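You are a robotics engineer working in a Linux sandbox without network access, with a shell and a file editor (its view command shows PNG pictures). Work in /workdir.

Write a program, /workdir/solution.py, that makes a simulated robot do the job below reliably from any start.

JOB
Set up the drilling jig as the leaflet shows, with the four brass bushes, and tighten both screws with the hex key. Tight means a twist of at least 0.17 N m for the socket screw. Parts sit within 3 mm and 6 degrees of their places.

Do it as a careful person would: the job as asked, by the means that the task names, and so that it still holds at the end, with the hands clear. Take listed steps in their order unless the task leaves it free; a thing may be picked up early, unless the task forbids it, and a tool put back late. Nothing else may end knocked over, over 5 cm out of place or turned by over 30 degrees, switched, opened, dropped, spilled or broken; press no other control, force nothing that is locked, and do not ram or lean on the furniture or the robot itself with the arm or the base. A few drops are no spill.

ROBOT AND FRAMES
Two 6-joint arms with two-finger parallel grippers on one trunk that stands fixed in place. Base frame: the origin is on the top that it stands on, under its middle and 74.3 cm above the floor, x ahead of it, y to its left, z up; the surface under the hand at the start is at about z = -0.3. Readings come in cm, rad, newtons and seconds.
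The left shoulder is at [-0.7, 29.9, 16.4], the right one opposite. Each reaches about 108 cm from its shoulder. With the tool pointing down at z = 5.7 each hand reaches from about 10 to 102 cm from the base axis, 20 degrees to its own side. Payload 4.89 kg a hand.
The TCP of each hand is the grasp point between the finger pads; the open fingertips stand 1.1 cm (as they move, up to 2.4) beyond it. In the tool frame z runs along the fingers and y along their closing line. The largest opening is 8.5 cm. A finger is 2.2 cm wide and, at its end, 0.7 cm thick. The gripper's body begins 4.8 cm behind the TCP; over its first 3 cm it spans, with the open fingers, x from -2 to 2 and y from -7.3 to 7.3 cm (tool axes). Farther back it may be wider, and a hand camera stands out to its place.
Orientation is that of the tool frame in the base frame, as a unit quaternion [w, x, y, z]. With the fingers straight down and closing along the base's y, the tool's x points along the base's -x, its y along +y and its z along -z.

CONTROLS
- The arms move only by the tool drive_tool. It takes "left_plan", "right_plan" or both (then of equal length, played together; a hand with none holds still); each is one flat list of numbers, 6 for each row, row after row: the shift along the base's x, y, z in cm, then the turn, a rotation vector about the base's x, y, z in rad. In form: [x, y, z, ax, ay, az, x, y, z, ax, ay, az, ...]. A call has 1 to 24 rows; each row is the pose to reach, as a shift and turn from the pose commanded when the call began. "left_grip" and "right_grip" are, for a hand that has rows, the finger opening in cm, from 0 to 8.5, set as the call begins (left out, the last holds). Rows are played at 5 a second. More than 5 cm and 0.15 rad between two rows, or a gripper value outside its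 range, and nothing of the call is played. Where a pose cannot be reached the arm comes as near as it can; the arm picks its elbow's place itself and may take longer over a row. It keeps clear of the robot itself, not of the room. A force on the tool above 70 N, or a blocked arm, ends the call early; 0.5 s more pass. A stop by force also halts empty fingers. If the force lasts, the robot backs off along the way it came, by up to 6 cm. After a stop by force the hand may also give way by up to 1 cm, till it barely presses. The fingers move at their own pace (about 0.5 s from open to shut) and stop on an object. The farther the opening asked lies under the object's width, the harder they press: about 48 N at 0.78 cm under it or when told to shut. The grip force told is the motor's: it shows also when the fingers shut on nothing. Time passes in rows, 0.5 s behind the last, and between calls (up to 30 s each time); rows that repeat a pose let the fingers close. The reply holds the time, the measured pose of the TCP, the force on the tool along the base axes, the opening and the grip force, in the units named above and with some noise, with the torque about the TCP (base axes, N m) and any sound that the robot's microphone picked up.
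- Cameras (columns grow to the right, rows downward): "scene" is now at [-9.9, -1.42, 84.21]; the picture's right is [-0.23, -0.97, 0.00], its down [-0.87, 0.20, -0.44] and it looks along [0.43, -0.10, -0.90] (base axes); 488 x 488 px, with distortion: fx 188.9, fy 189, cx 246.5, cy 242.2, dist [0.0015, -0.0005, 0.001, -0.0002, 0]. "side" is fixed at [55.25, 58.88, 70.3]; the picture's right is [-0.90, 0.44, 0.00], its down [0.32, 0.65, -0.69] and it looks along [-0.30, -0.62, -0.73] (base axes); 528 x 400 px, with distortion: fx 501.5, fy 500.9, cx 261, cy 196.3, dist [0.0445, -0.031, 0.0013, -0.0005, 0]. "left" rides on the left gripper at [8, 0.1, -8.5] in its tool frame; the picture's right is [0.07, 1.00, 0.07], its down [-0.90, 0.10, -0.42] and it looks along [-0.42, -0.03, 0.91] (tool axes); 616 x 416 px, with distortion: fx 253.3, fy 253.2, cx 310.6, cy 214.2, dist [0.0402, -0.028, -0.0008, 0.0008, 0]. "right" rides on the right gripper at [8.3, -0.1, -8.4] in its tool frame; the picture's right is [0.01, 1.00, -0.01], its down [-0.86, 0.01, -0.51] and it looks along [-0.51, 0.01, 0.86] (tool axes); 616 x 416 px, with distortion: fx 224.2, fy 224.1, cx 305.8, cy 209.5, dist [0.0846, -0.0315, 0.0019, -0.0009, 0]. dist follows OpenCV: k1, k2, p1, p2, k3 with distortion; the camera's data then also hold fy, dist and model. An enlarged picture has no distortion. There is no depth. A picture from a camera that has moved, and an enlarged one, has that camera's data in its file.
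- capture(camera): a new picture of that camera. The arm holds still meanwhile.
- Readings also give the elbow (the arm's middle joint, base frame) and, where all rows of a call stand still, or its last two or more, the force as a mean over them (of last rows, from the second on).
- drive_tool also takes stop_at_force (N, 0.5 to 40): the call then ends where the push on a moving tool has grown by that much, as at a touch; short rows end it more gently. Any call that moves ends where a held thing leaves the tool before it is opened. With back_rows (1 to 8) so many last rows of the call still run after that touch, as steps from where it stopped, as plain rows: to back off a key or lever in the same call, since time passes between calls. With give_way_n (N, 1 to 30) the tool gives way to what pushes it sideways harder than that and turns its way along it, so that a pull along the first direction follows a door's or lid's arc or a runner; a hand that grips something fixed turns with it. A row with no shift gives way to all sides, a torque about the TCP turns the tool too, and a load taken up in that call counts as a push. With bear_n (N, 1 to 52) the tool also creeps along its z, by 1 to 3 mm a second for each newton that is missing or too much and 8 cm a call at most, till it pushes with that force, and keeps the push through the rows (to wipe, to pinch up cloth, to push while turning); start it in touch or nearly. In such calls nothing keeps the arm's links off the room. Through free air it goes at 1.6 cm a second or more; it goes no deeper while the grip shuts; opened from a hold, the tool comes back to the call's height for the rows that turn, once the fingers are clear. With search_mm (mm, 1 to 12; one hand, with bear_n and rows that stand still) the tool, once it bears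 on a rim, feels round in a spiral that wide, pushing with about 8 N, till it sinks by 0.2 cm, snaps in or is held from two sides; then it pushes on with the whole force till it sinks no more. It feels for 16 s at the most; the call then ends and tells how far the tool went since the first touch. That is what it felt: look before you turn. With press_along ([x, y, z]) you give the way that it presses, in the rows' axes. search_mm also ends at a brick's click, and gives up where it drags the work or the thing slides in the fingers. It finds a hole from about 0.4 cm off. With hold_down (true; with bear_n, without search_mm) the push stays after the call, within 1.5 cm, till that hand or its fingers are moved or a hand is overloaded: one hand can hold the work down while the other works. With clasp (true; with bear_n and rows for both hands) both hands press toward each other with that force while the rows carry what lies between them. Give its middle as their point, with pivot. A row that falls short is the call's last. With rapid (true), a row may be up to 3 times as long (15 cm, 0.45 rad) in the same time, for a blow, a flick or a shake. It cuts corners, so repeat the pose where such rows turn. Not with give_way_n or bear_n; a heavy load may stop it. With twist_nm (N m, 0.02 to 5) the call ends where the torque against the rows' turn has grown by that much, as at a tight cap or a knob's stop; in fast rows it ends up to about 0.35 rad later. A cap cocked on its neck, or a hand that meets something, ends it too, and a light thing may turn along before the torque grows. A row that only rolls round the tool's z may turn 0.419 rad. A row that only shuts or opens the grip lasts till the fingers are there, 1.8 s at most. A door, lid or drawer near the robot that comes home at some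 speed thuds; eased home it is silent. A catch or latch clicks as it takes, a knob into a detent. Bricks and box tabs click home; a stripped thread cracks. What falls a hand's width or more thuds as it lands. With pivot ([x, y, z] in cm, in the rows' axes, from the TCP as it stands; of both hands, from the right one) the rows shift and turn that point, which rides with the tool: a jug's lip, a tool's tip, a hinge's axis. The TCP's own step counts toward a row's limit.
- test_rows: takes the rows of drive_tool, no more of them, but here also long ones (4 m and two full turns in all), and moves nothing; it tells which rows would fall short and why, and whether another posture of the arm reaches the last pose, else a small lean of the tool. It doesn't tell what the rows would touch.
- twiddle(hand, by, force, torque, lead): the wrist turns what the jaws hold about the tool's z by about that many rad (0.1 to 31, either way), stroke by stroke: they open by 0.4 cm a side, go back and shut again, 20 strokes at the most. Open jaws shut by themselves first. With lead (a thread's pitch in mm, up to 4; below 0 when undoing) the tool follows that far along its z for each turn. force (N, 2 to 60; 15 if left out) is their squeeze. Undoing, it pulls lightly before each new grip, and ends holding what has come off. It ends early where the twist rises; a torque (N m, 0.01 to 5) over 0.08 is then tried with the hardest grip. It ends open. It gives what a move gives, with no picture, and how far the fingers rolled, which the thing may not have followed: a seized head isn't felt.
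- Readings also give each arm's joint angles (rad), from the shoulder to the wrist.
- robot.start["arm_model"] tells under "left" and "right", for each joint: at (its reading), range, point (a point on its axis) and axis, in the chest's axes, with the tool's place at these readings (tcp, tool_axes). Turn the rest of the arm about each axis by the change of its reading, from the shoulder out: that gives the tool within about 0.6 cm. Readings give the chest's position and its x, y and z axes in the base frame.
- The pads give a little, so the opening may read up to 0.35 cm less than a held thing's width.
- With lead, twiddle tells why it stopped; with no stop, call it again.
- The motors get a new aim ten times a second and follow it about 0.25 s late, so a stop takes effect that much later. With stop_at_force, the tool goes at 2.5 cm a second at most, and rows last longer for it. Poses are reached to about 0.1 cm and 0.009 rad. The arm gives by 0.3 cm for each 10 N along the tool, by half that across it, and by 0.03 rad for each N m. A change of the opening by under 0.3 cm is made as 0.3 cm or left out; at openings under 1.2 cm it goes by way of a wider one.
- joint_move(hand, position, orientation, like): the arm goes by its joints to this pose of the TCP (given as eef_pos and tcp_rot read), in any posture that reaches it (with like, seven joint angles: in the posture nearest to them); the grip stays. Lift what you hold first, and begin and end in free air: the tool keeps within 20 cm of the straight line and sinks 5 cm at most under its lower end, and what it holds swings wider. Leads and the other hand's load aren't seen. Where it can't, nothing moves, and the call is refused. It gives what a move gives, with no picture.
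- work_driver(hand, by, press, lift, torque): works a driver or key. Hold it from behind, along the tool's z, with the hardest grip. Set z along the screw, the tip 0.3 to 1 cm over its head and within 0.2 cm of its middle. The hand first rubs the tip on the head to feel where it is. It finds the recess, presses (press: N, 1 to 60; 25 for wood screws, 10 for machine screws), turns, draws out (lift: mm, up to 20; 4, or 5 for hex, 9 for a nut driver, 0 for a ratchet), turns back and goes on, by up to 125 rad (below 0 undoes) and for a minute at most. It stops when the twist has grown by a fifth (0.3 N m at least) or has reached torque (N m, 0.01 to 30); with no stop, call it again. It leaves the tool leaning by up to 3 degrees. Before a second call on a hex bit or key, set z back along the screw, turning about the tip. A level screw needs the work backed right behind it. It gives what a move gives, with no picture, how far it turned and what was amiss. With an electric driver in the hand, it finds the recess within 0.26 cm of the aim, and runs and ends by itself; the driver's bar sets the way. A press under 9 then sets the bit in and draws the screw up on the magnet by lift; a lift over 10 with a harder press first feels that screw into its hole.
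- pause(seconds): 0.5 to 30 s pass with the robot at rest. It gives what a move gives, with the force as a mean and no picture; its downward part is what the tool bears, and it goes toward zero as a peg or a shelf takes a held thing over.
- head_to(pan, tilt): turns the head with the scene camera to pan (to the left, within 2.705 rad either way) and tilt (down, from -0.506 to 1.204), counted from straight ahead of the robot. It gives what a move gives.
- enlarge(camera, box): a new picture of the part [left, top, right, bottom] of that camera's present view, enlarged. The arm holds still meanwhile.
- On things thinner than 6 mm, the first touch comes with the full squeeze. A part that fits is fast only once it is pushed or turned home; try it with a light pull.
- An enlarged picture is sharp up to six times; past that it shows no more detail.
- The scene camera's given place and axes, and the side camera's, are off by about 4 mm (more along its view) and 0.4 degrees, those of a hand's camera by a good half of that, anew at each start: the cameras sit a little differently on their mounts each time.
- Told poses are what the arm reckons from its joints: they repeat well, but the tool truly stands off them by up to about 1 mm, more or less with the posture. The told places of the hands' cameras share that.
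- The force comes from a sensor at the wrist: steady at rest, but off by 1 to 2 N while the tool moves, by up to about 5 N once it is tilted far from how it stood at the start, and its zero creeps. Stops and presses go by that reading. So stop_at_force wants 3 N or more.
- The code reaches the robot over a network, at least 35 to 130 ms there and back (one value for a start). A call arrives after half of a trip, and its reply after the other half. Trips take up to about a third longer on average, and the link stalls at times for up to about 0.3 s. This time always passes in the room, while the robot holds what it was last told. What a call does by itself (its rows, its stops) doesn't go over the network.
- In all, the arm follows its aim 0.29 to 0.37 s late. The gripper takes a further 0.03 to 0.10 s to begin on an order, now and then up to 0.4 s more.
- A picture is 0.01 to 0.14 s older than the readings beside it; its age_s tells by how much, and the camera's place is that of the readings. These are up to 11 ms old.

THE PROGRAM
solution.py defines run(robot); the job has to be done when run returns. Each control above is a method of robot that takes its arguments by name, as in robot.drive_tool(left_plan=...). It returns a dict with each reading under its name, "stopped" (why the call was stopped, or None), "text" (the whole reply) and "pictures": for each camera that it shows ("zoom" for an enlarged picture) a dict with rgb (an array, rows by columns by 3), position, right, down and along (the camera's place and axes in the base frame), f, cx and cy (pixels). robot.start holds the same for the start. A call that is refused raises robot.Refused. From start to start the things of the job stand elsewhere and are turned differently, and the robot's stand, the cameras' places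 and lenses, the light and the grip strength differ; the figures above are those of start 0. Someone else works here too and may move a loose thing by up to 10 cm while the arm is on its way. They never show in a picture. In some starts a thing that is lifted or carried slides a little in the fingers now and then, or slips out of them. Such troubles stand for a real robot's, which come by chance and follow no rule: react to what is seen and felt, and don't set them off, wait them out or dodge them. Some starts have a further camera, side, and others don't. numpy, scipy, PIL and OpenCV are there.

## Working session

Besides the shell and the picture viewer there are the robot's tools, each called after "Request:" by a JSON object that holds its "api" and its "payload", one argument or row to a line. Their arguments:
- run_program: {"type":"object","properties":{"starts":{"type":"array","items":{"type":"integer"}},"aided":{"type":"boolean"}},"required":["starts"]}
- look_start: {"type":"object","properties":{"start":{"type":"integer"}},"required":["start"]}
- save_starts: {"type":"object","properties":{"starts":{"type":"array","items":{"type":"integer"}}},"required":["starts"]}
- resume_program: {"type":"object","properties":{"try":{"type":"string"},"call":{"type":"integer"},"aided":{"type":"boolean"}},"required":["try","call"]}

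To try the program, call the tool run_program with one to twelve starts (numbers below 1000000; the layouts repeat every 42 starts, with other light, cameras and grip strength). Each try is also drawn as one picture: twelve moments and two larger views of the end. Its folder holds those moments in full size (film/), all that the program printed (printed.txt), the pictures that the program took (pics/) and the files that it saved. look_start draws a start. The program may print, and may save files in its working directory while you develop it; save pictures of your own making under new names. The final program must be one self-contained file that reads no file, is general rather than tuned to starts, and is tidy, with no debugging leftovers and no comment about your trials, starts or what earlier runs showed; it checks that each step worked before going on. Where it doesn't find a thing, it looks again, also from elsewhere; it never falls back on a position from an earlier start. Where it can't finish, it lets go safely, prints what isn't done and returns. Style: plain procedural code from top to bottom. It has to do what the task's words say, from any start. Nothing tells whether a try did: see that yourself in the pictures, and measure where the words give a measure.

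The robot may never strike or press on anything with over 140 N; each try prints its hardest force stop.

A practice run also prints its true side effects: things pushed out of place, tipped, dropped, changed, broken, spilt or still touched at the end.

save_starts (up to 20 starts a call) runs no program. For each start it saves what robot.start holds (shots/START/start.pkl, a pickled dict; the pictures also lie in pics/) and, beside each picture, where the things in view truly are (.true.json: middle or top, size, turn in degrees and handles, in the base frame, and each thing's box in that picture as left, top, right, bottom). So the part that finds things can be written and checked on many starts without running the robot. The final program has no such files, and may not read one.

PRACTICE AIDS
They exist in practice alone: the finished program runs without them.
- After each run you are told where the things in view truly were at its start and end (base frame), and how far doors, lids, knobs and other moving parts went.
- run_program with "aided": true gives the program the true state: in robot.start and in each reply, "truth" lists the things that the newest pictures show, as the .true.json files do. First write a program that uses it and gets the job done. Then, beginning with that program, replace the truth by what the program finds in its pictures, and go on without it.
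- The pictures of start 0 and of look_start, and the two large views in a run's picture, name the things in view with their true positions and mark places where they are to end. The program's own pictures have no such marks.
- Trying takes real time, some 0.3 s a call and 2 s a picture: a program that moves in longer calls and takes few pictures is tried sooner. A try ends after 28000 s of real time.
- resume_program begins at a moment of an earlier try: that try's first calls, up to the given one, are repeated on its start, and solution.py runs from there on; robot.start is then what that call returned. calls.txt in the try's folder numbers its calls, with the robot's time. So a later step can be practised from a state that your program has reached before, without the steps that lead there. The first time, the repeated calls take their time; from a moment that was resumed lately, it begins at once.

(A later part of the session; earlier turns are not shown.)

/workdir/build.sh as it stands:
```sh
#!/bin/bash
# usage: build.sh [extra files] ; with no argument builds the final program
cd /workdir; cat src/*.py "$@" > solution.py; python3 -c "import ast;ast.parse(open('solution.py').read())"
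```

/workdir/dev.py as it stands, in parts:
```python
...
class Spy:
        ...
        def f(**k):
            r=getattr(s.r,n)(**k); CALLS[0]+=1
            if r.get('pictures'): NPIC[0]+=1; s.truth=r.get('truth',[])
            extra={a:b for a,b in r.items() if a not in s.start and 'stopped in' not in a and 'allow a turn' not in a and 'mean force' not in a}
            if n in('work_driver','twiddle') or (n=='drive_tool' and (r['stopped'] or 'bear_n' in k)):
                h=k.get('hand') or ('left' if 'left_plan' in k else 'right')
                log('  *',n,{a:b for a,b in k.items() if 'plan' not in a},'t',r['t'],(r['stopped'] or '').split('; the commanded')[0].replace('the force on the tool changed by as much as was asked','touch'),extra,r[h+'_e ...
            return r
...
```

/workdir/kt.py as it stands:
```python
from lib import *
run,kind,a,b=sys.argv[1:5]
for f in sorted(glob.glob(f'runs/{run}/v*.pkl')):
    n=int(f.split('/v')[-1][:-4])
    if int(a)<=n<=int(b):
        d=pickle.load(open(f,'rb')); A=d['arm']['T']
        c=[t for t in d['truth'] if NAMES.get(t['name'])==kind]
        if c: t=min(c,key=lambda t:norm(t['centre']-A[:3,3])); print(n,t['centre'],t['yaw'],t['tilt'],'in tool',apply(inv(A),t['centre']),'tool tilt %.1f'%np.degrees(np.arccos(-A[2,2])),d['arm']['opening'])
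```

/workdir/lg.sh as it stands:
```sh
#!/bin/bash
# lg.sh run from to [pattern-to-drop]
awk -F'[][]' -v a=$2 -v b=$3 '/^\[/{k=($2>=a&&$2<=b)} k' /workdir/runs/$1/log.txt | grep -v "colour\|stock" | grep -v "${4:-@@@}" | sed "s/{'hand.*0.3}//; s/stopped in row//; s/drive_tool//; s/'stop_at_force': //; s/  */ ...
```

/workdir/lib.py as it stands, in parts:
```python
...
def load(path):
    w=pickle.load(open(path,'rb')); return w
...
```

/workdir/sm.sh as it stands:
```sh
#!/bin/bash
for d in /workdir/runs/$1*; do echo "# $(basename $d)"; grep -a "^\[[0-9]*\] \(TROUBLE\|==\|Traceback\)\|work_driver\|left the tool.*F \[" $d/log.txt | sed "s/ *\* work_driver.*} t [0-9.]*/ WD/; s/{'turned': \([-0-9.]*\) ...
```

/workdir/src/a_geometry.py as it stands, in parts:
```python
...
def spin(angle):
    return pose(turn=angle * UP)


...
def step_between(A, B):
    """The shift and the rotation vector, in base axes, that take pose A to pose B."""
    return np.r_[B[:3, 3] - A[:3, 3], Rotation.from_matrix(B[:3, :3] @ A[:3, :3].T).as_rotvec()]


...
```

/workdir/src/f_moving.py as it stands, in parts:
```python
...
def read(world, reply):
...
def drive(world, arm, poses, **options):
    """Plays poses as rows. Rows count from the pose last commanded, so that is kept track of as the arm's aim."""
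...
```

```bash
cd /workdir; cat lib.py; ls runs | tail -20
```

```text
import glob,pickle,time,json,sys,os
for _f in sorted(glob.glob('/workdir/src/*.py')): exec(compile(open(_f).read(),_f,'exec'))
np.set_printoptions(suppress=True,precision=2,linewidth=200)
def truth(s):
    out={}
    for f in sorted(glob.glob(f'/workdir/shots/{s}/pics/*.true.json')):
        for t in json.load(open(f))['things']: out[(t['name'],*t['centre'])]=t
    return list(out.values())
def mosaic(ims,n,path='/workdir/pics/a.png'):
    h=max(i.shape[0] for i in ims); w=max(i.shape[1] for i in ims)
    M=np.zeros((h*((len(ims)+n-1)//n),w*n,3),'u1')
    for k,i in enumerate(ims): M[k//n*h:k//n*h+i.shape[0],k%n*w:k%n*w+i.shape[1]]=i
    cv2.imwrite(path,M[...,::-1])
def label(im,s):
    im=np.ascontiguousarray(im); cv2.putText(im,str(s),(3,14),0,.5,(255,255,0),1); return im
def draw(view,things,im=None,col=(0,255,0),k=1):
    im=cv2.resize(view.rgb,None,fx=k,fy=k,interpolation=cv2.INTER_CUBIC) if im is None else im
    for t in things:
        p,_=outline(t,view.eye,.08)
        for u in project(view.lens,view.T,apply(t.T,p*t.scale)): cv2.circle(im,tuple(int(round((a+.5)*k-.5)) for a in u),0,col,-1)
    return im
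def stitched(d,f=1000):
    p=d['wide'][0]; T=camera_pose(p); yc=(p['position']-p['along']*p['position'][2]/p['along'][2])[1]
    L=dict(position=p['position'],right=p['right'],down=p['down'],along=p['along'],f=f,cx=0,cy=0)
    uv=project(L,T,[[x,yc+y,0] for x in (-6,60) for y in (-62,62)]); lo,hi=np.maximum(uv.min(0),-1100),np.minimum(uv.max(0),1100); L['cx'],L['cy']=-lo; W,H=(hi-lo).astype(int)
    u,v=np.meshgrid(np.arange(W),np.arange(H)); P=apply(T,np.dstack([(u-L['cx'])/f,(v-L['cy'])/f,1+0*u]))
    im=sample(p['rgb'],project(p,T,P))
    for t in d['tiles']:
        px=project(t,camera_pose(t),P); m=in_frame(t,px); im[m]=sample(t['rgb'],px)[m]
    L['rgb']=im; return L,np.array([28,yc,0])
NAMES={'jig fence':'fence','side stop':'stop','bush plate':'plate','socket screw':'screw','bush holder':'holder','leaflet':'leaflet','hex key':'key','brass bush':'bush'}
def load(path):
    w=pickle.load(open(path,'rb')); return w
def log(*a): print(*a)
exec(open('/workdir/dev.py').read().split('def brief')[1].split('def log')[0].join(['def brief','']))
def hv(run,n):
    d=pickle.load(open(glob.glob(f'/workdir/runs/{run}*/v{n:03d}.pkl')[0],'rb')); arm=SimpleNamespace(**d['arm'])
    v=new_view(d['lens'],d['mount'],finger_solids(arm)+MAST+FEET); v.arm=arm; v.truth=d['truth']; v.floor=d['floor']; v.mount=d['mount']
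    v.things=[new_thing(*t[:3]) for t in d['things']]; v.held=[a for a,t in zip(v.things,d['things']) if t[3]]
    return v
def show(run,ns,cols=3,model=True,k=1):
    ims=[]
    for n in ns:
        v=hv(run,n); im=draw(v,[t for t in v.things if t.kind!='leaflet'] if model else []); ims.append(label(cv2.resize(im,None,fx=k,fy=k,interpolation=cv2.INTER_AREA),n))
    mosaic(ims,cols)
022_start0
023_start0
023_start1
023_start3
024_start0
024_start1
024_start3
025_start1
026_start1
027_start1
028_start1
029_start1
030_start1
030_start2
030_start3
030_start4
031_start1
031_start2
031_start3
031_start4
```

```bash
cd /workdir && ./sm.sh 031; grep -a "work_driver\|depth" runs/031_start1/log.txt | cut -c1-420 | head -24
```

```text
# 031_start1
15: get_bearings;49: fence;93: ! the fingers missed the fence;131: stop;164: plate;195: screw;200: ! there is no way to grasp the screw;267: screw;297: tighten;326: WD 7.697;340: WD TIGHT 3.543;354: WD TIGHT 0.035;370: WD TIGHT 0.0;386: WD TIGHT 0.035;402: WD TIGHT 0.035;404: ! the screw does not come tight;447: ! the key lies askew in the fingers;488: ! the key lies askew in the fingers;530: WD TIGHT 0.052;546: WD TIGHT 0.035;562: WD TIGHT 0.314;574: WD TIGHT 0.035;588: WD TIGHT 0.297;600: WD TIGHT 0.803;602: ! the screw does not come tight;643: WD TIGHT 0.052;659: WD TIGHT 0.052;675: WD TIGHT 0.0;691: WD TIGHT 0.052;707: WD TIGHT 0.0;722: ! the key lies askew in the fingers;764: WD TIGHT 0.035;780: WD TIGHT 0.035;796: WD TIGHT 0.052;812: WD TIGHT 0.052;828: WD TIGHT 0.035;843: ! the key lies askew in the fingers;884: ! the key lies askew in the fingers;926: WD TIGHT 0.035;942: WD TIGHT 0.035;954: WD TIGHT 0.0;966: WD TIGHT 0.855;978: WD TIGHT 0.0;992: WD TIGHT 0.052;994: ! the screw does not come tight;994: free_hand;1012: ! the key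 is not seen in its place;1014: park;

# 031_start2
20: get_bearings;56: fence;87: stop;148: plate;179: screw;255: screw;264: ! no hand can look at the screw;265: ! no hand can look at the screw;266: ! no hand can look at the screw;267: ! no hand can look at the screw;268: ! no hand can look at the screw;269: ! no hand can look at the screw;270: ! no hand can look at the screw;271: ! no hand can look at the screw;271: free_hand;272: park;

# 031_start3
15: get_bearings;45: fence;110: stop;152: plate;183: screw;221: screw;275: tighten;297: ! the key lies askew in the fingers;343: ! the key does not go in;386: ! the key does not go in;455: ! the key lies askew in the fingers;499: WD 8.273;511: WD TIGHT 6.248;514: tighten;526: WD 3.351;538: WD NOREC 0.0;556: WD NOREC 0.367;572: WD 5.812;584: WD NOREC 0.0;600: WD 5.812;602: ! the screw does not come tight;649: WD 10.367;661: WD TIGHT 0.314;677: WD TIGHT 0.052;693: WD TIGHT 0.052;709: WD TIGHT 0.052;725: WD TIGHT 0.052;727: ! the screw does not come tight;772: WD TIGHT 0.0;786: WD TIGHT 0.0;800: WD TIGHT 0.0;812: WD TIGHT 0.0;824: WD TIGHT 0.0;836: WD TIGHT 0.0;838: ! the screw does not come tight;881: WD NOREC 0.0;897: WD TIGHT 0.035;911: WD TIGHT 0.035;924: ! the key lies askew in the fingers;966: WD TIGHT 0.0;982: WD TIGHT 0.052;998: WD TIGHT 0.052;1014: WD TIGHT 0.0;1030: WD TIGHT 0.052;1046: WD TIGHT 0.052;1048: ! the screw does not come tight;1098: ! the key lies askew in the fingers;1157: WD TIGHT 0.052;1171: WD TIGHT 0.0;1185: WD TIGHT 0.052;1199: WD TIGHT 0.052;1213: WD TIGHT 0

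# 031_start4
15: get_bearings;45: fence;125: stop;154: plate;185: screw;225: screw;255: tighten;280: WD 6.999;298: WD NOREC 0.0;310: WD TIGHT 4.206;312: ! the key did not come out of the screw;316: ! the force on the tool passed its limit at 89 N (the;362: WD NOREC {'stops so far': '1, the hardest at 89 N', 't;378: WD TIGHT {'stops so far': '1, the hardest at 89 N', 't;381: tighten;393: WD {'stops so far': '1, the hardest at 89 N', 'turned;409: WD NOREC {'stops so far': '1, the hardest at 89 N', 't;422: ! the key lies askew in the fingers;441: ! the key is not seen in its place;479: ! the key lies askew in the fingers;525: ! the key does not go in;594: WD TIGHT {'stops so far': '1, the hardest at 89 N', 't;610: WD TIGHT {'stops so far': '1, the hardest at 89 N', 't;612: ! the key did not come out of the screw;616: ! the force on the tool passed its limit at 88 N (the;620: ! the force on the tool passed its limit at 83 N (the;669: ! the key lies askew in the fingers;669: free_hand;688: park;

[326]   * work_driver {'hand': 'left', 'by': 40, 'press': 10, 'lift': 5, 'torque': 0.3} t 569.5  {'turned': 7.697} [35.37, 5.12, 14.89] F [-0.2, -0.1, -1.2] M [0.0, -0.03, 0.01] 1.87
[328]    depth 0.45191045523765716 [ 0.12 -0.02  4.72] 0.00572016085487991
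[340]   * work_driver {'hand': 'left', 'by': 40, 'press': 10, 'lift': 5, 'torque': 0.3} t 606.1 the twist has grown {'turned': 3.543} [35.34, 5.15, 14.91] F [0.2, 0.3, -0.2] M [-0.03, -0.01, 0.03] 1.9
[342]    depth -0.27759619406595704 [ 0.12 -0.01  5.49] 0.0030386819464316085
[354]   * work_driver {'hand': 'left', 'by': 40, 'press': 10, 'lift': 5, 'torque': 0.3} t 635.0 the twist has grown {'turned': 0.035} [35.29, 5.18, 14.9] F [0.0, -0.2, 0.7] M [0.03, 0.0, 0.04] 1.9
[356]    depth -0.23999298355117027 [ 0.07 -0.01  5.45] 0.005110808966796251
[370]   * work_driver {'hand': 'left', 'by': 40, 'press': 10, 'lift': 5, 'torque': 0.3} t 670.6 the twist has grown {'turned': 0.0} [35.29, 5.15, 14.91] F [0.1, -0.1, 0.7] M [0.0, -0.02, 0.02] 1.9
[372]    depth -0.20273357913598744 [ 0.07 -0.01  5.42] 0.0054781771595288275
[386]   * work_driver {'hand': 'left', 'by': 40, 'press': 10, 'lift': 5, 'torque': 0.3} t 706.7 the twist has grown {'turned': 0.035} [35.34, 5.15, 14.91] F [-0.2, -0.3, 0.3] M [0.01, -0.03, 0.01] 1.9
[388]    depth -0.21249672729310198 [ 0.08 -0.03  5.44] 0.005858439912805265
[402]   * work_driver {'hand': 'left', 'by': 40, 'press': 10, 'lift': 5, 'torque': 0.3} t 740.5 the twist has grown {'turned': 0.035} [35.32, 5.23, 14.91] F [0.1, -1.0, 0.4] M [0.07, -0.07, 0.02] 1.9
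[404]    depth -0.48397049355313015 [-0.05  0.01  5.71] 0.004200751255865926
[530]   * work_driver {'hand': 'left', 'by': 40, 'press': 10, 'lift': 5, 'torque': 0.3} t 902.8 the twist has grown {'turned': 0.052} [35.37, 4.87, 14.61] F [0.1, 0.9, 0.8] M [-0.08, 0.02, 0.0] 1.9
[532]    depth -0.3406237446613982 [-0.16  0.01  5.25] 0.03497822878633088
[546]   * work_driver {'hand': 'left', 'by': 40, 'press': 10, 'lift': 5, 'torque': 0.3} t 936.7 the twist has grown {'turned': 0.035} [35.34, 4.92, 14.61] F [0.2, 2.1, 0.9] M [-0.08, -0.01, -0.19] 1.9
[548]    depth -0.33930606971512844 [-0.11 -0.01  5.26] 0.036537975141549994
[562]   * work_driver {'hand': 'left', 'by': 40, 'press': 10, 'lift': 5, 'torque': 0.3} t 975.9 the twist has grown {'turned': 0.314} [35.45, 4.9, 14.62] F [0.5, -0.6, 0.3] M [0.04, 0.06, 0.03] 1.9
[564]    depth -0.25423108533700045 [-0.07  0.01  5.19] 0.03595953305521128
[574]   * work_driver {'hand': 'left', 'by': 40, 'press': 10, 'lift': 5, 'torque': 0.3} t 1042.3 the twist has grown {'turned': 0.035} [35.35, 5.0, 14.62] F [0.1, -0.3, 0.8] M [-0.01, -0.02, 0.02] 1.9
[576]    depth -0.28433724377010705 [-0.11  0.03  5.2 ] 0.036732980239732614
[588]   * work_driver {'hand': 'left', 'by': 40, 'press': 10, 'lift': 5, 'torque': 0.3} t 1077.5 the twist has grown {'turned': 0.297} [35.49, 4.92, 14.67] F [1.0, -0.7, -0.8] M [0.04, 0.05, 0.05] 1.9
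[590]    depth -0.21007995119174794 [-0.03  0.02  5.17] 0.034092700085181525
[600]   * work_driver {'hand': 'left', 'by': 40, 'press': 10, 'lift': 5, 'torque': 0.3} t 1111.3 the twist has grown {'turned': 0.803} [35.41, 4.83, 14.61] F [0.4, 0.1, 0.2] M [-0.05, 0.04, 0.04] 1.9
[602]    depth -0.22996631188333616 [-0.08 -0.01  5.15] 0.03589037746626105
```

```bash
cd /workdir && ls runs/031_start1 | grep -v "^v\|^w"; ls runs/031_start1 | grep "^w" | tr '\n' ' '
```

```text
calls.txt
film
film.png
log.txt
pics
printed.txt
solution.py
w1014.pkl w131.pkl w15.pkl w164.pkl w195.pkl w267.pkl w297.pkl w49.pkl w994.pkl 
```

```bash
cd /workdir && cat runs/031_start1/printed.txt | cut -c1-600; sed -n 320,345p runs/031_start1/calls.txt | cut -c1-250; W=230 ./lg.sh 031_start1 297 360
```

```text
Not done: tightening, key back in its holder, bushes (the screw does not come tight).
320 495.0 s enlarge
321 495.3 s test_rows
322 496.4 s drive_tool
323 496.6 s enlarge
324 496.8 s test_rows
325 497.9 s drive_tool
326 569.5 s work_driver
327 571.4 s drive_tool
328 571.6 s enlarge
329 571.7 s test_rows
330 577.1 s drive_tool
331 577.2 s enlarge
332 577.4 s test_rows
333 578.5 s drive_tool
334 578.7 s enlarge
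335 578.9 s test_rows
336 580.1 s drive_tool
337 580.2 s enlarge
338 580.4 s test_rows
339 581.5 s drive_tool
340 606.1 s work_driver
341 608.1 s drive_tool
342 608.2 s enlarge
343 608.4 s test_rows
344 612.7 s drive_tool
345 612.8 s enlarge
[297] confirm <screw [34.9 0.98 2.87] yaw -95.6 tilt 0.0 m0.60 s0.57> [-0.04 -0.08 -0.03 0. 0. 0. ]
[297] put right seat(plate,[34.94 1.06 2.91]) -> None
[297] install screw seat(plate,[34.94 1.06 2.91]) -> <screw [34.9 0.98 2.87] yaw -95.6 tilt 0.0 m0.45 s1.00>
[297] == tighten
[297] grasp <key [ 22.88 -10.84 5.21] yaw -51.5 tilt 0.0> plan(left 1.03 1.03 zin[ 0. 0. -1.])
[308] inspect <key [ 22.86 -10.83 5.21] yaw -51.6 tilt 0.0 m0.92 s1.00> 0.47
[314] measure_grip left -> <key [ 22.84 -10.81 12.75] yaw -51.9 tilt 0.3 m0.90 s0.60>
[314] pick <key [ 22.84 -10.81 12.75] yaw -51.9 tilt 0.3> [seat(plate,[35.35 5.26 9.82])] -> left
[317] measure_grip left -> <key [35.32 5.29 14.52] yaw -95.4 tilt 0.1 m0.96 s0.61>
[320] measure_grip left -> <key [35.41 5.34 11.94] yaw -95.2 tilt 0.2 m0.95 s0.62>
[320] off [-0.04 -0.06 -2.22 -0.04 0.18 -0. ] <plate [34.02 3.28 3.1 ] yaw -95.4 tilt 0.0 m0.91 s0.53>
[323] measure_grip left -> <key [35.41 5.32 10.78] yaw -95.1 tilt 0.2 m0.95 s0.61>
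[323] off [-0.04 -0.07 -1.07 -0.09 0.17 -0. ] <plate [34.01 3.26 3.08] yaw -95.4 tilt 0.0 m0.95 s0.48>
[326] * work_driver t 569.5 {'turned': 7.697} [35.37, 5.12, 14.89] F [-0.2, -0.1, -1.2] M [0.0, -0.03, 0.01] 1.87
[328] measure_grip left -> <key [35.44 5.19 12.64] yaw -178.8 tilt 1.0 m0.93 s0.60>
[328] depth 0.45191045523765716 [ 0.12 -0.02 4.72] 0.00572016085487991
[331] measure_grip left -> <key [35.44 5.17 13.65] yaw -95.4 tilt 0.5 m0.90 s0.59>
[334] measure_grip left -> <key [35.39 5.26 11.83] yaw -95.3 tilt 0.1 m0.94 s0.61>
[334] off [-0.04 -0.02 -2.12 0.1 -0.06 -0. ] <plate [34.01 3.25 3.08] yaw -95.4 tilt 0.0 m0.95 s0.53>
[337] measure_grip left -> <key [35.39 5.31 10.7 ] yaw -95.2 tilt 0.1 m0.94 s0.60>
[337] off [-0.02 -0.03 -1. 0.09 -0.04 -0. ] <plate [34.02 3.29 3.07] yaw -95.4 tilt 0.0 m0.91 s0.53>
[340] * work_driver t 606.1 the twist has grown {'turned': 3.543} [35.34, 5.15, 14.91] F [0.2, 0.3, -0.2] M [-0.03, -0.01, 0.03] 1.9
[342] measure_grip left -> <key [35.36 5.23 11.88] yaw -160.3 tilt 0.4 m0.93 s0.59>
[342] depth -0.27759619406595704 [ 0.12 -0.01 5.49] 0.0030386819464316085
[345] measure_grip left -> <key [35.42 5.23 14.32] yaw -95.4 tilt 0.3 m0.89 s0.59>
[348] measure_grip left -> <key [35.41 5.27 11.77] yaw -95.3 tilt 0.2 m0.93 s0.61>
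[348] off [-0.05 -0.02 -2.09 -0.22 -0.1 -0. ] <plate [34.01 3.25 3.05] yaw -95.4 tilt 0.0 m0.94 s0.53>
[351] measure_grip left -> <key [35.4 5.26 10.72] yaw -95.3 tilt 0.2 m0.94 s0.60>
[351] off [-0.05 -0.01 -1.04 -0.24 -0.07 -0. ] <plate [34.01 3.26 3.06] yaw -95.4 tilt 0.0 m0.93 s0.52>
[354] * work_driver t 635.0 the twist has grown {'turned': 0.035} [35.29, 5.18, 14.9] F [0.0, -0.2, 0.7] M [0.03, 0.0, 0.04] 1.9
[356] measure_grip left -> <key [35.29 5.14 11.95] yaw 72.4 tilt 0.6 m0.89 s0.59>
[356] depth -0.23999298355117027 [ 0.07 -0.01 5.45] 0.005110808966796251
```

```bash
cd /workdir && python3 kt.py 031_start1 key 297 460; python3 - <<'E'
from lib import *
for n in (296,324,328,342,356,404,994):
    import glob
    fs=sorted(glob.glob('runs/031_start1/v*.pkl'),key=lambda f:abs(int(f.split('/v')[-1][:-4])-n))
    d=pickle.load(open(fs[0],'rb'))
    print(fs[0],[ {k:v for k,v in t.items() if k not in('box','name')} for t in d['truth'] if 'screw' in t['name']])
E
```

```text
297 [22.8, -10.8, 5.2] -51.0 0 in tool [11.08 10.79  1.58] tool tilt 35.0 1.9
307 [22.8, -10.8, 5.2] -51.0 0 in tool [ 0.09 -0.02 12.13] tool tilt 0.3 3.33
308 [22.8, -10.8, 5.2] -51.0 0 in tool [ 0.09 -0.02 12.13] tool tilt 0.3 3.33
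314 [22.8, -10.8, 12.8] -52.0 0 in tool [0.06 0.01 4.61] tool tilt 0.3 1.87
317 [35.3, 5.3, 14.5] -95.0 0 in tool [ 0.05 -0.01  4.62] tool tilt 0.3 1.87
320 [35.4, 5.3, 11.9] -95.0 0 in tool [ 0.04 -0.01  4.63] tool tilt 0.4 1.87
323 [35.4, 5.3, 10.7] -95.0 0 in tool [0.05 0.   4.64] tool tilt 0.4 1.87
328 [35.3, 5.2, 12.5] -179.0 1 in tool [-0.02 -0.03  4.87] tool tilt 0.7 1.87
331 [35.4, 5.1, 13.5] -95.0 0 in tool [-0.01 -0.    5.61] tool tilt 0.5 1.9
334 [35.4, 5.2, 11.8] -95.0 0 in tool [-0.    0.02  5.49] tool tilt 0.3 1.9
337 [35.3, 5.2, 10.6] -95.0 0 in tool [-0.01 -0.07  5.57] tool tilt 0.3 1.9
342 [35.3, 5.2, 11.8] -160.0 0 in tool [ 0.05 -0.01  5.57] tool tilt 0.3 1.9
345 [35.4, 5.2, 14.3] -95.0 0 in tool [0.05 0.   5.5 ] tool tilt 0.2 1.9
348 [35.4, 5.2, 11.7] -95.0 1 in tool [ 0.   -0.01  5.55] tool tilt 0.5 1.9
351 [35.4, 5.2, 10.7] -95.0 0 in tool [0.01 0.02 5.5 ] tool tilt 0.5 1.9
356 [35.3, 5.2, 11.9] 72.0 0 in tool [0.01 0.   5.5 ] tool tilt 0.3 1.9
361 [35.3, 5.2, 14.2] -96.0 0 in tool [ 0.04 -0.09  5.56] tool tilt 0.3 1.9
364 [35.3, 5.2, 11.7] -96.0 0 in tool [-0.02 -0.05  5.55] tool tilt 0.3 1.9
367 [35.3, 5.2, 10.6] -96.0 0 in tool [ 0.03 -0.02  5.56] tool tilt 0.3 1.9
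372 [35.3, 5.2, 11.9] 64.0 1 in tool [-0.01 -0.02  5.48] tool tilt 0.5 1.9
377 [35.3, 5.2, 14.1] -95.0 0 in tool [ 0.04 -0.04  5.56] tool tilt 0.3 1.9
380 [35.3, 5.2, 11.7] -95.0 0 in tool [ 0.03 -0.03  5.54] tool tilt 0.3 1.9
383 [35.4, 5.2, 10.6] -95.0 0 in tool [0.04 0.01 5.56] tool tilt 0.3 1.9
388 [35.3, 5.2, 11.9] 56.0 1 in tool [0.01 0.01 5.51] tool tilt 0.5 1.9
393 [35.4, 5.1, 14.2] -96.0 0 in tool [-0.01 -0.01  5.52] tool tilt 0.3 1.9
396 [35.3, 5.2, 11.7] -96.0 0 in tool [0.08 0.02 5.54] tool tilt 0.3 1.9
399 [35.4, 5.2, 10.6] -96.0 0 in tool [0.06 0.02 5.53] tool tilt 0.3 1.9
404 [35.3, 5.2, 11.8] 50.0 0 in tool [ 0.01 -0.01  5.59] tool tilt 0.1 1.9
411 [22.7, -10.8, 12.9] -52.0 0 in tool [ 0.03 -0.05  5.55] tool tilt 0.5 1.9
412 [22.7, -10.8, 12.9] -52.0 0 in tool [ 0.03 -0.05  5.55] tool tilt 0.5 1.9
415 [22.8, -10.8, 10.5] -52.0 0 in tool [ 0.   -0.02  5.51] tool tilt 0.5 1.9
418 [22.9, -10.8, 9.3] -51.0 0 in tool [-0.    0.    5.52] tool tilt 0.5 1.9
425 [23.0, -10.8, 5.2] -51.0 2 in tool [-0.12  0.24 13.09] tool tilt 0.4 2.55
429 [23.0, -10.8, 5.2] -51.0 2 in tool [ 0.17 -0.05 12.15] tool tilt 0.3 3.37
430 [23.0, -10.8, 5.2] -51.0 2 in tool [ 0.17 -0.05 12.15] tool tilt 0.3 3.37
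436 [23.0, -10.8, 12.8] -51.0 2 in tool [ 0.13 -0.1   4.61] tool tilt 0.3 1.9
439 [35.3, 5.3, 14.3] -95.0 0 in tool [ 0.06 -0.09  4.62] tool tilt 1.2 1.9
442 [35.3, 5.2, 11.8] -95.0 0 in tool [ 0.06 -0.05  4.64] tool tilt 1.2 1.9
445 [35.3, 5.2, 10.6] -96.0 0 in tool [ 0.07 -0.09  4.68] tool tilt 1.3 1.9
452 [22.9, -10.9, 12.8] -52.0 0 in tool [ 0.08 -0.01  4.56] tool tilt 1.5 1.87
453 [22.9, -10.9, 12.7] -52.0 0 in tool [ 0.08 -0.02  4.66] tool tilt 1.5 1.87
456 [22.8, -10.9, 10.2] -52.0 0 in tool [ 0.09 -0.04  4.64] tool tilt 1.0 1.87
459 [22.8, -10.8, 9.2] -52.0 0 in tool [ 0.18 -0.06  4.63] tool tilt 1.0 1.87
runs/031_start1/v297.pkl [{'centre': [35.3, 5.2, 2.7], 'size': [1.3, 1.3, 4.0], 'yaw': 128.0, 'tilt': 0, 'foot_top_z': [0.7, 4.8]}, {'centre': [34.9, 1.0, 2.7], 'size': [1.3, 1.3, 4.0], 'yaw': -78.0, 'tilt': 0, 'foot_top_z': [0.7, 4.8]}]
runs/031_start1/v323.pkl [{'centre': [35.3, 5.2, 2.7], 'size': [1.3, 1.3, 4.0], 'yaw': 128.0, 'tilt': 0, 'foot_top_z': [0.7, 4.8]}, {'centre': [34.9, 1.0, 2.7], 'size': [1.3, 1.3, 4.0], 'yaw': -78.0, 'tilt': 0, 'foot_top_z': [0.7, 4.8]}]
runs/031_start1/v328.pkl [{'centre': [35.3, 5.2, 2.5], 'size': [1.3, 1.3, 4.0], 'yaw': 151.0, 'tilt': 0, 'foot_top_z': [0.5, 4.5]}, {'centre': [34.9, 1.0, 2.7], 'size': [1.3, 1.3, 4.0], 'yaw': -78.0, 'tilt': 0, 'foot_top_z': [0.7, 4.8]}]
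runs/031_start1/v342.pkl [{'centre': [35.3, 5.2, 2.4], 'size': [1.3, 1.3, 4.0], 'yaw': -71.0, 'tilt': 0, 'foot_top_z': [0.4, 4.5]}, {'centre': [34.9, 1.0, 2.7], 'size': [1.3, 1.3, 4.0], 'yaw': -78.0, 'tilt': 0, 'foot_top_z': [0.7, 4.8]}]
runs/031_start1/v356.pkl [{'centre': [35.3, 5.2, 2.4], 'size': [1.3, 1.3, 4.0], 'yaw': -81.0, 'tilt': 0, 'foot_top_z': [0.4, 4.5]}, {'centre': [34.9, 1.0, 2.7], 'size': [1.3, 1.3, 4.0], 'yaw': -78.0, 'tilt': 0, 'foot_top_z': [0.7, 4.8]}]
runs/031_start1/v404.pkl [{'centre': [35.3, 5.2, 2.4], 'size': [1.3, 1.3, 4.0], 'yaw': -104.0, 'tilt': 0, 'foot_top_z': [0.4, 4.5]}, {'centre': [34.9, 1.0, 2.7], 'size': [1.3, 1.3, 4.0], 'yaw': -78.0, 'tilt': 0, 'foot_top_z': [0.7, 4.8]}]
runs/031_start1/v994.pkl [{'centre': [35.3, 5.2, 2.4], 'size': [1.3, 1.3, 4.0], 'yaw': 175.0, 'tilt': 0, 'foot_top_z': [0.4, 4.5]}, {'centre': [34.9, 1.0, 2.7], 'size': [1.3, 1.3, 4.0], 'yaw': -78.0, 'tilt': 0, 'foot_top_z': [0.7, 4.8]}]
```

```bash
cd /workdir && W=260 ./lg.sh 031_start4 305 320 measure_grip; grep -a "work_driver" runs/031_start[34]/log.txt | sed "s/.*0.3} t//; s/'stops so far[^N]*N',//" | cut -c1-220 | head -24;  grep -a "work_driver" runs/031_start4/log.txt | sed "s/.*0.3} t//; s/'stops so far[^N]*N',//" | cut -c1-220
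```

```text
[307] off [-0.01 0.01 -1.01 0.09 0.19 0. ] <plate [28.6 -0.92 3.42] yaw -93.4 tilt 0.0 m0.99 s0.37>
[310] * work_driver t 590.6 the twist has grown {'turned': 4.206} [29.79, 1.0, 15.02] F [0.3, -1.6, -0.4] M [0.17, 0.02, -0.31] 1.88
[312] * {30} t 593.4 5 (left hand): touch {} [29.73, 1.06, 15.07] F [0.1, 0.0, -0.7] M [0.01, 0.0, -0.1] 1.88
[312] tighten seat(plate,[29.86 1.08 9.92]) TROUBLE the key did not come out of the screw
[312] TROUBLE the key did not come out of the screw
[314] * {25} t 595.8 4 (left hand): touch {} [29.72, 1.06, 15.09] F [0.3, -0.5, -0.6] M [0.1, 0.0, -0.21] 1.88
[316] * {} t 598.2 9 (left hand): the force on the tool passed its limit at 89 N (the readings are from after the stop) {'stops so far': '1, the hardest at 89 N'} [30.54, -0.51, 15.05] F [-0.3, 3.8, 1.4] M [-0.24, 0.08, 0.0] 1.93
[316] put left seat(holder,[ 31.5 -24.49 5.51]) TROUBLE 9 (left hand): the force on the tool passed its limit at 89 N (the readings are from after the stop); the commanded pose is now the measured one
[316] free_hand TROUBLE 9 (left hand): the force on the tool passed its limit at 89 N (the readings are from after the stop); the commanded pose is now the measured one
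[316] TROUBLE 9 (left hand): the force on the tool passed its limit at 89 N (the readings are from after the stop); the commanded pose is now the measured one
 789.3  {'turned': 8.273} [36.47, 11.04, 15.87] F [0.1, -0.7, -0.8] M [0.11, 0.03, -0.01] 1.96
 839.2 the twist has grown {'turned': 6.248} [36.57, 11.13, 14.67] F [-0.2, 1.3, 0.9] M [0.01, 0.0, -0.33] 1.96
 908.0  {'turned': 3.351} [36.7, 6.42, 15.73] F [-0.3, -0.8, -1.0] M [0.13, -0.04, -0.02] 1.96
 976.8 the bit has found no recess {'turned': 0.0} [36.95, 6.73, 15.54] F [-0.2, -0.4, 0.9] M [0.08, -0.01, 0.0] 1.96
 1059.0 the bit has found no recess {'turned': 0.367} [36.39, 6.51, 15.53] F [0.2, -0.8, 0.5] M [0.12, -0.01, -0.01] 1.96
 1138.1  {'turned': 5.812} [36.55, 6.71, 15.66] F [0.2, -0.6, -0.8] M [0.09, 0.01, -0.01] 1.96
 1207.2 the bit has found no recess {'turned': 0.0} [36.92, 6.77, 15.48] F [0.8, -1.6, -0.3] M [0.03, -0.01, -0.01] 1.96
 1287.9  {'turned': 5.812} [36.65, 6.9, 15.66] F [0.4, -0.6, -1.3] M [0.1, 0.05, -0.02] 1.96
 1392.3  {'turned': 10.367} [36.79, 6.66, 15.22] F [0.2, -0.6, -1.2] M [0.1, 0.02, -0.01] 1.96
 1421.8 the twist has grown {'turned': 0.314} [36.9, 6.8, 14.62] F [0.5, -0.4, 0.2] M [0.1, 0.07, 0.0] 1.96
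 1450.3 the twist has grown {'turned': 0.052} [36.83, 6.78, 14.62] F [0.6, -1.1, -0.1] M [0.21, 0.05, 0.01] 1.96
 1482.2 the twist has grown {'turned': 0.052} [36.86, 6.74, 14.6] F [0.3, -0.6, 0.5] M [0.13, 0.06, 0.01] 1.96
 1514.3 the twist has grown {'turned': 0.052} [36.88, 6.8, 14.62] F [0.5, -1.8, 0.8] M [0.28, 0.07, 0.01] 1.96
 1546.1 the twist has grown {'turned': 0.052} [36.85, 6.81, 14.62] F [-0.1, -0.9, 0.0] M [0.14, -0.05, 0.02] 1.96
 1621.5 the twist has grown {'turned': 0.0} [36.84, 6.67, 14.68] F [0.0, -0.8, 1.3] M [0.14, 0.02, 0.01] 2.0
 1645.4 the twist has grown {'turned': 0.0} [36.85, 6.68, 14.66] F [0.6, -1.2, 0.8] M [0.2, 0.09, 0.04] 2.0
 1666.0 the twist has grown {'turned': 0.0} [36.84, 6.59, 14.69] F [0.5, -0.7, 0.3] M [0.15, 0.09, 0.02] 2.0
 1683.1 the twist has grown {'turned': 0.0} [36.89, 6.63, 14.68] F [0.7, -1.0, 0.1] M [0.19, 0.09, 0.02] 2.0
 1699.6 the twist has grown {'turned': 0.0} [36.88, 6.74, 14.67] F [-0.4, -1.7, 1.2] M [0.23, -0.01, 0.0] 2.0
 1716.5 the twist has grown {'turned': 0.0} [36.89, 6.72, 14.66] F [0.3, -1.2, -0.2] M [0.23, 0.08, 0.02] 2.0
 1826.4 the bit has found no recess {'turned': 0.0} [37.26, 6.03, 15.17] F [0.3, -0.4, -0.5] M [0.07, 0.04, 0.01] 1.96
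 1865.8 the twist has grown {'turned': 0.035} [36.92, 6.45, 14.69] F [1.2, -0.5, -0.3] M [0.23, 0.13, 0.03] 2.0
 1897.9 the twist has grown {'turned': 0.035} [36.9, 6.61, 14.69] F [0.9, -0.6, 0.1] M [0.2, 0.16, 0.03] 2.0
 1977.3 the twist has grown {'turned': 0.0} [36.86, 6.76, 14.69] F [0.7, -0.5, 0.2] M [0.11, 0.12, 0.03] 2.0
 471.9  {'turned': 6.999} [29.74, 1.08, 15.17] F [0.0, 0.0, 0.2] M [0.03, 0.0, 0.0] 1.88
 547.0 the bit has found no recess {'turned': 0.0} [29.84, 1.24, 15.59] F [-1.2, 0.4, 5.4] M [0.16, -0.02, 0.0] 1.88
 590.6 the twist has grown {'turned': 4.206} [29.79, 1.0, 15.02] F [0.3, -1.6, -0.4] M [0.17, 0.02, -0.31] 1.88
 717.0 the bit has found no recess { 'turned': 0.0} [30.03, 1.33, 14.67] F [-1.2, 0.3, 0.8] M [0.01, -0.13, -0.01] 1.85
 758.6 the twist has grown { 'turned': 0.035} [29.94, 1.09, 14.22] F [-1.6, -0.4, 0.3] M [0.05, -0.13, -0.24] 1.85
 823.4  { 'turned': 5.603} [29.54, -3.2, 15.33] F [-0.7, -0.6, -0.6] M [0.1, -0.11, 0.0] 1.88
 874.4 the bit has found no recess { 'turned': 2.967} [29.52, -3.13, 15.97] F [-0.4, -0.3, -0.3] M [0.06, -0.06, 0.0] 1.88
 1174.3 the twist has grown { 'turned': 0.279} [29.64, -3.13, 14.17] F [0.0, 0.1, 1.4] M [-0.02, -0.01, -0.01] 1.85
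 1206.0 the twist has grown { 'turned': 0.035} [29.59, -3.13, 14.17] F [0.1, 0.2, 0.8] M [0.02, -0.02, -0.32] 1.85
```

```bash
cd /workdir && cat > exp/e20.py <<'E'
def run2(robot):
    print(robot.start['text'][-900:])
    robot=Spy(robot)
    w=pickle.load(open('/workdir/runs/031_start1/w297.pkl','rb')); w.robot=robot; read(w,robot.start)
    arm=[a for a in w.arms if a.hand=='left'][0]; arm.aim=arm.T; T0=arm.T
    def rep(r,s): print(s,'%.3f'%-step_between(T0,arm.T)[5],r['left_torque'],r['left_contact_force'],r['left_opening'],r['left_gripper_force'],(r['stopped'] or '')[:60],r.get('sound'))
    def scr():
        r=robot.capture(camera='scene'); print([(t['centre'],t['yaw']) for t in r['truth'] if 'screw' in t['name'] or 'key' in t['name']])
        r=robot.capture(camera='left'); print([(t['centre'],t['yaw']) for t in r['truth'] if 'screw' in t['name'] or 'key' in t['name']])
    scr()
    for k in range(16):
        r=drive(w,arm,[arm.aim@spin(0.015)]*2); rep(r,'step')
        if r['left_torque'][2]>0.7: break
    scr()
    for k in range(12):
        r=drive(w,arm,[arm.aim@spin(-0.025)]*2); rep(r,'back')
        if r['left_torque'][2]<-0.08: break
    scr()
    r=drive(w,arm,[arm.aim@spin(0.012*k) for k in range(1,25)],twist_nm=0.25); rep(r,'twist'); print(r['text'][:700])
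    scr()
E
./build.sh dev.py exp/e20.py
```

```text
(no output)
```

Request:
{"api": "resume_program", "payload": {
  "try": "031_start1",
  "call": 340,
  "aided": true
}}

```text
start 1: the program ran to its end; ended at 636 s after 31 calls; force stops 0; side effects: jig key is still touched; picture: runs/032_start1/film.png
truly, at the start (base frame, cm): jig fence middle [13.5, 24.7, 0.1], turned 143.0 degrees; side stop middle [28.2, 21.1, 0.2], turned 18.0 degrees; bush plate middle [48.9, 36.3, 0.0], turned -1.0 degrees; brass bush middle [12.4, -15.5, 3.4], turned -160.0 degrees; brass bush middle [14.8, -18.5, 3.4], turned 14.0 degrees; brass bush middle [17.2, -21.5, 3.4], turned -75.0 degrees; brass bush middle [19.6, -24.5, 3.4], turned -145.0 degrees; socket screw middle [22.7, 12.0, -0.1], turned 26.0 degrees; socket screw middle [20.9, -36.0, -0.1], turned -108.0 degrees; leaflet middle [55.3, -0.5, 12.4], turned -107.0 degrees; hex key middle [22.8, -10.8, 5.2], turned -51.0 degrees
truly, at the end (base frame, cm): jig fence middle [35.1, 3.1, 1.9], turned -95.0 degrees; side stop middle [28.6, 11.4, 2.0], turned -95.0 degrees; bush plate middle [34.0, 3.3, 3.1], turned -95.0 degrees; brass bush middle [12.4, -15.5, 3.4], turned -160.0 degrees; brass bush middle [14.8, -18.5, 3.4], turned 14.0 degrees; brass bush middle [17.2, -21.5, 3.4], turned -75.0 degrees; brass bush middle [19.6, -24.5, 3.4], turned -145.0 degrees; socket screw middle [35.3, 5.2, 2.4], turned -80.0 degrees; socket screw middle [34.9, 1.0, 2.7], turned -78.0 degrees; hex key middle [35.3, 5.2, 9.4], turned -174.0 degrees; leaflet middle [55.3, -0.5, 12.4], turned -107.0 degrees; black bush middle [16.1, -12.5, 3.4], turned -51.0 degrees; black bush middle [18.5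, -15.5, 3.4], turned -51.0 degrees; bush holder middle [20.1, -16.7, 1.4], turned -51.0 degrees
 0.01] [-0.2, -0.4, 0.2] 1.9 76.2  None
step 0.069 [-0.02, 0.01, 0.09] [-0.1, 0.2, 0.1] 1.9 77.1  None
step 0.079 [0.02, -0.05, 0.36] [-0.9, 0.3, -0.2] 1.9 76.9  None
step 0.099 [0.01, -0.08, 0.42] [-0.9, 0.1, -0.2] 1.9 76.7  None
step 0.115 [0.03, -0.05, 0.4] [-0.8, 1.3, 0.3] 1.9 76.7  None
step 0.129 [-0.06, -0.1, 0.41] [-2.0, 1.3, 0.1] 1.9 77.0  None
step 0.145 [-0.03, -0.08, 0.41] [-1.7, 0.8, 0.1] 1.9 76.8  None
step 0.159 [-0.04, -0.14, 0.44] [-1.9, 0.8, -0.1] 1.9 76.7  None
step 0.173 [-0.05, -0.06, 0.45] [-1.2, 0.7, 0.1] 1.9 76.8  None
step 0.187 [-0.06, -0.04, 0.46] [-0.9, 0.5, -0.1] 1.9 76.5  None
step 0.201 [0.04, -0.07, 0.45] [-0.9, -0.2, -0.1] 1.9 77.0  None
step 0.215 [0.0, 0.03, 0.5] [-0.3, 0.9, 0.2] 1.9 76.5  None
step 0.229 [0.05, 0.01, 0.48] [-0.5, 0.4, 0.1] 1.9 76.6  None
[([35.3, 5.2, 2.4], -79.0), ([34.9, 1.0, 2.7], -78.0), ([35.3, 5.2, 9.4], -174.0)]
[([35.3, 5.2, 2.4], -79.0), ([34.9, 1.0, 2.7], -78.0), ([35.3, 5.2, 9.4], -174.0)]
back 0.217 [0.05, 0.08, 0.01] [0.3, -0.1, 0.3] 1.9 76.3  None
back 0.189 [0.05, 0.06, 0.03] [0.3, -0.4, -0.1] 1.9 76.4  None
back 0.161 [0.06, 0.03, 0.02] [0.1, -0.6, -0.2] 1.9 76.8  None
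back 0.135 [-0.04, -0.04, 0.02] [-0.3, 0.1, 0.2] 1.9 76.3  None
back 0.109 [0.05, 0.0, 0.02] [0.1, -0.4, -0.1] 1.9 76.8  None
back 0.091 [-0.02, 0.0, -0.21] [0.0, 0.4, 0.0] 1.9 76.5  None
[([35.3, 5.2, 2.4], -79.0), ([34.9, 1.0, 2.7], -78.0), ([35.3, 5.2, 9.4], -166.0)]
[([35.3, 5.2, 2.4], -79.0), ([34.9, 1.0, 2.7], -78.0), ([35.3, 5.2, 9.4], -166.0)]
twist 0.227 [-0.04, -0.03, 0.2] [-0.3, 0.6, 0.1] 1.9 76.8 stopped in row 15 (left hand): the torque grew by the amount None
t: 635.6
left_eef_pos: [35.27, 5.2, 14.9]
left_tcp_rot: [-0.001, 0.998, 0.056, 0.0]
left_contact_force: [-0.3, 0.6, 0.1]
left_torque: [-0.04, -0.03, 0.2]
left_opening: 1.9
left_gripper_force: 76.8
left_joint angles: [0.611, 0.03, 0.0, 2.07, 2.098, 1.573, -2.421]
left_elbow: [6.59, 40.72, 58.91]
right_eef_pos: [12.02, -11.27, 104.83]
right_tcp_rot: [0.666, -0.234, 0.677, 0.209]
right_contact_force: [1.1, 0.4, 2.0]
right_torque: [-0.12, 0.22, 0.01]
right_opening: 1.9
right_gripper_force: 0.0
right_joint angles: [1.573, 0.045, 0.0, 0.319, 1.892, 2.508, 0.005]
right_elbow: [5.3, -40.11, 58.91]
left joints allow a turn about the tool's z of: [0.524, -5.411]
chest position: [-0.0, -0.01, 16.41]
ch
[([35.3, 5.2, 2.4], -80.0), ([34.9, 1.0, 2.7], -78.0), ([35.3, 5.2, 9.4], -174.0)]
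[([35.3, 5.2, 2.4], -80.0), ([34.9, 1.0, 2.7], -78.0), ([35.3, 5.2, 9.4], -174.0)]
```

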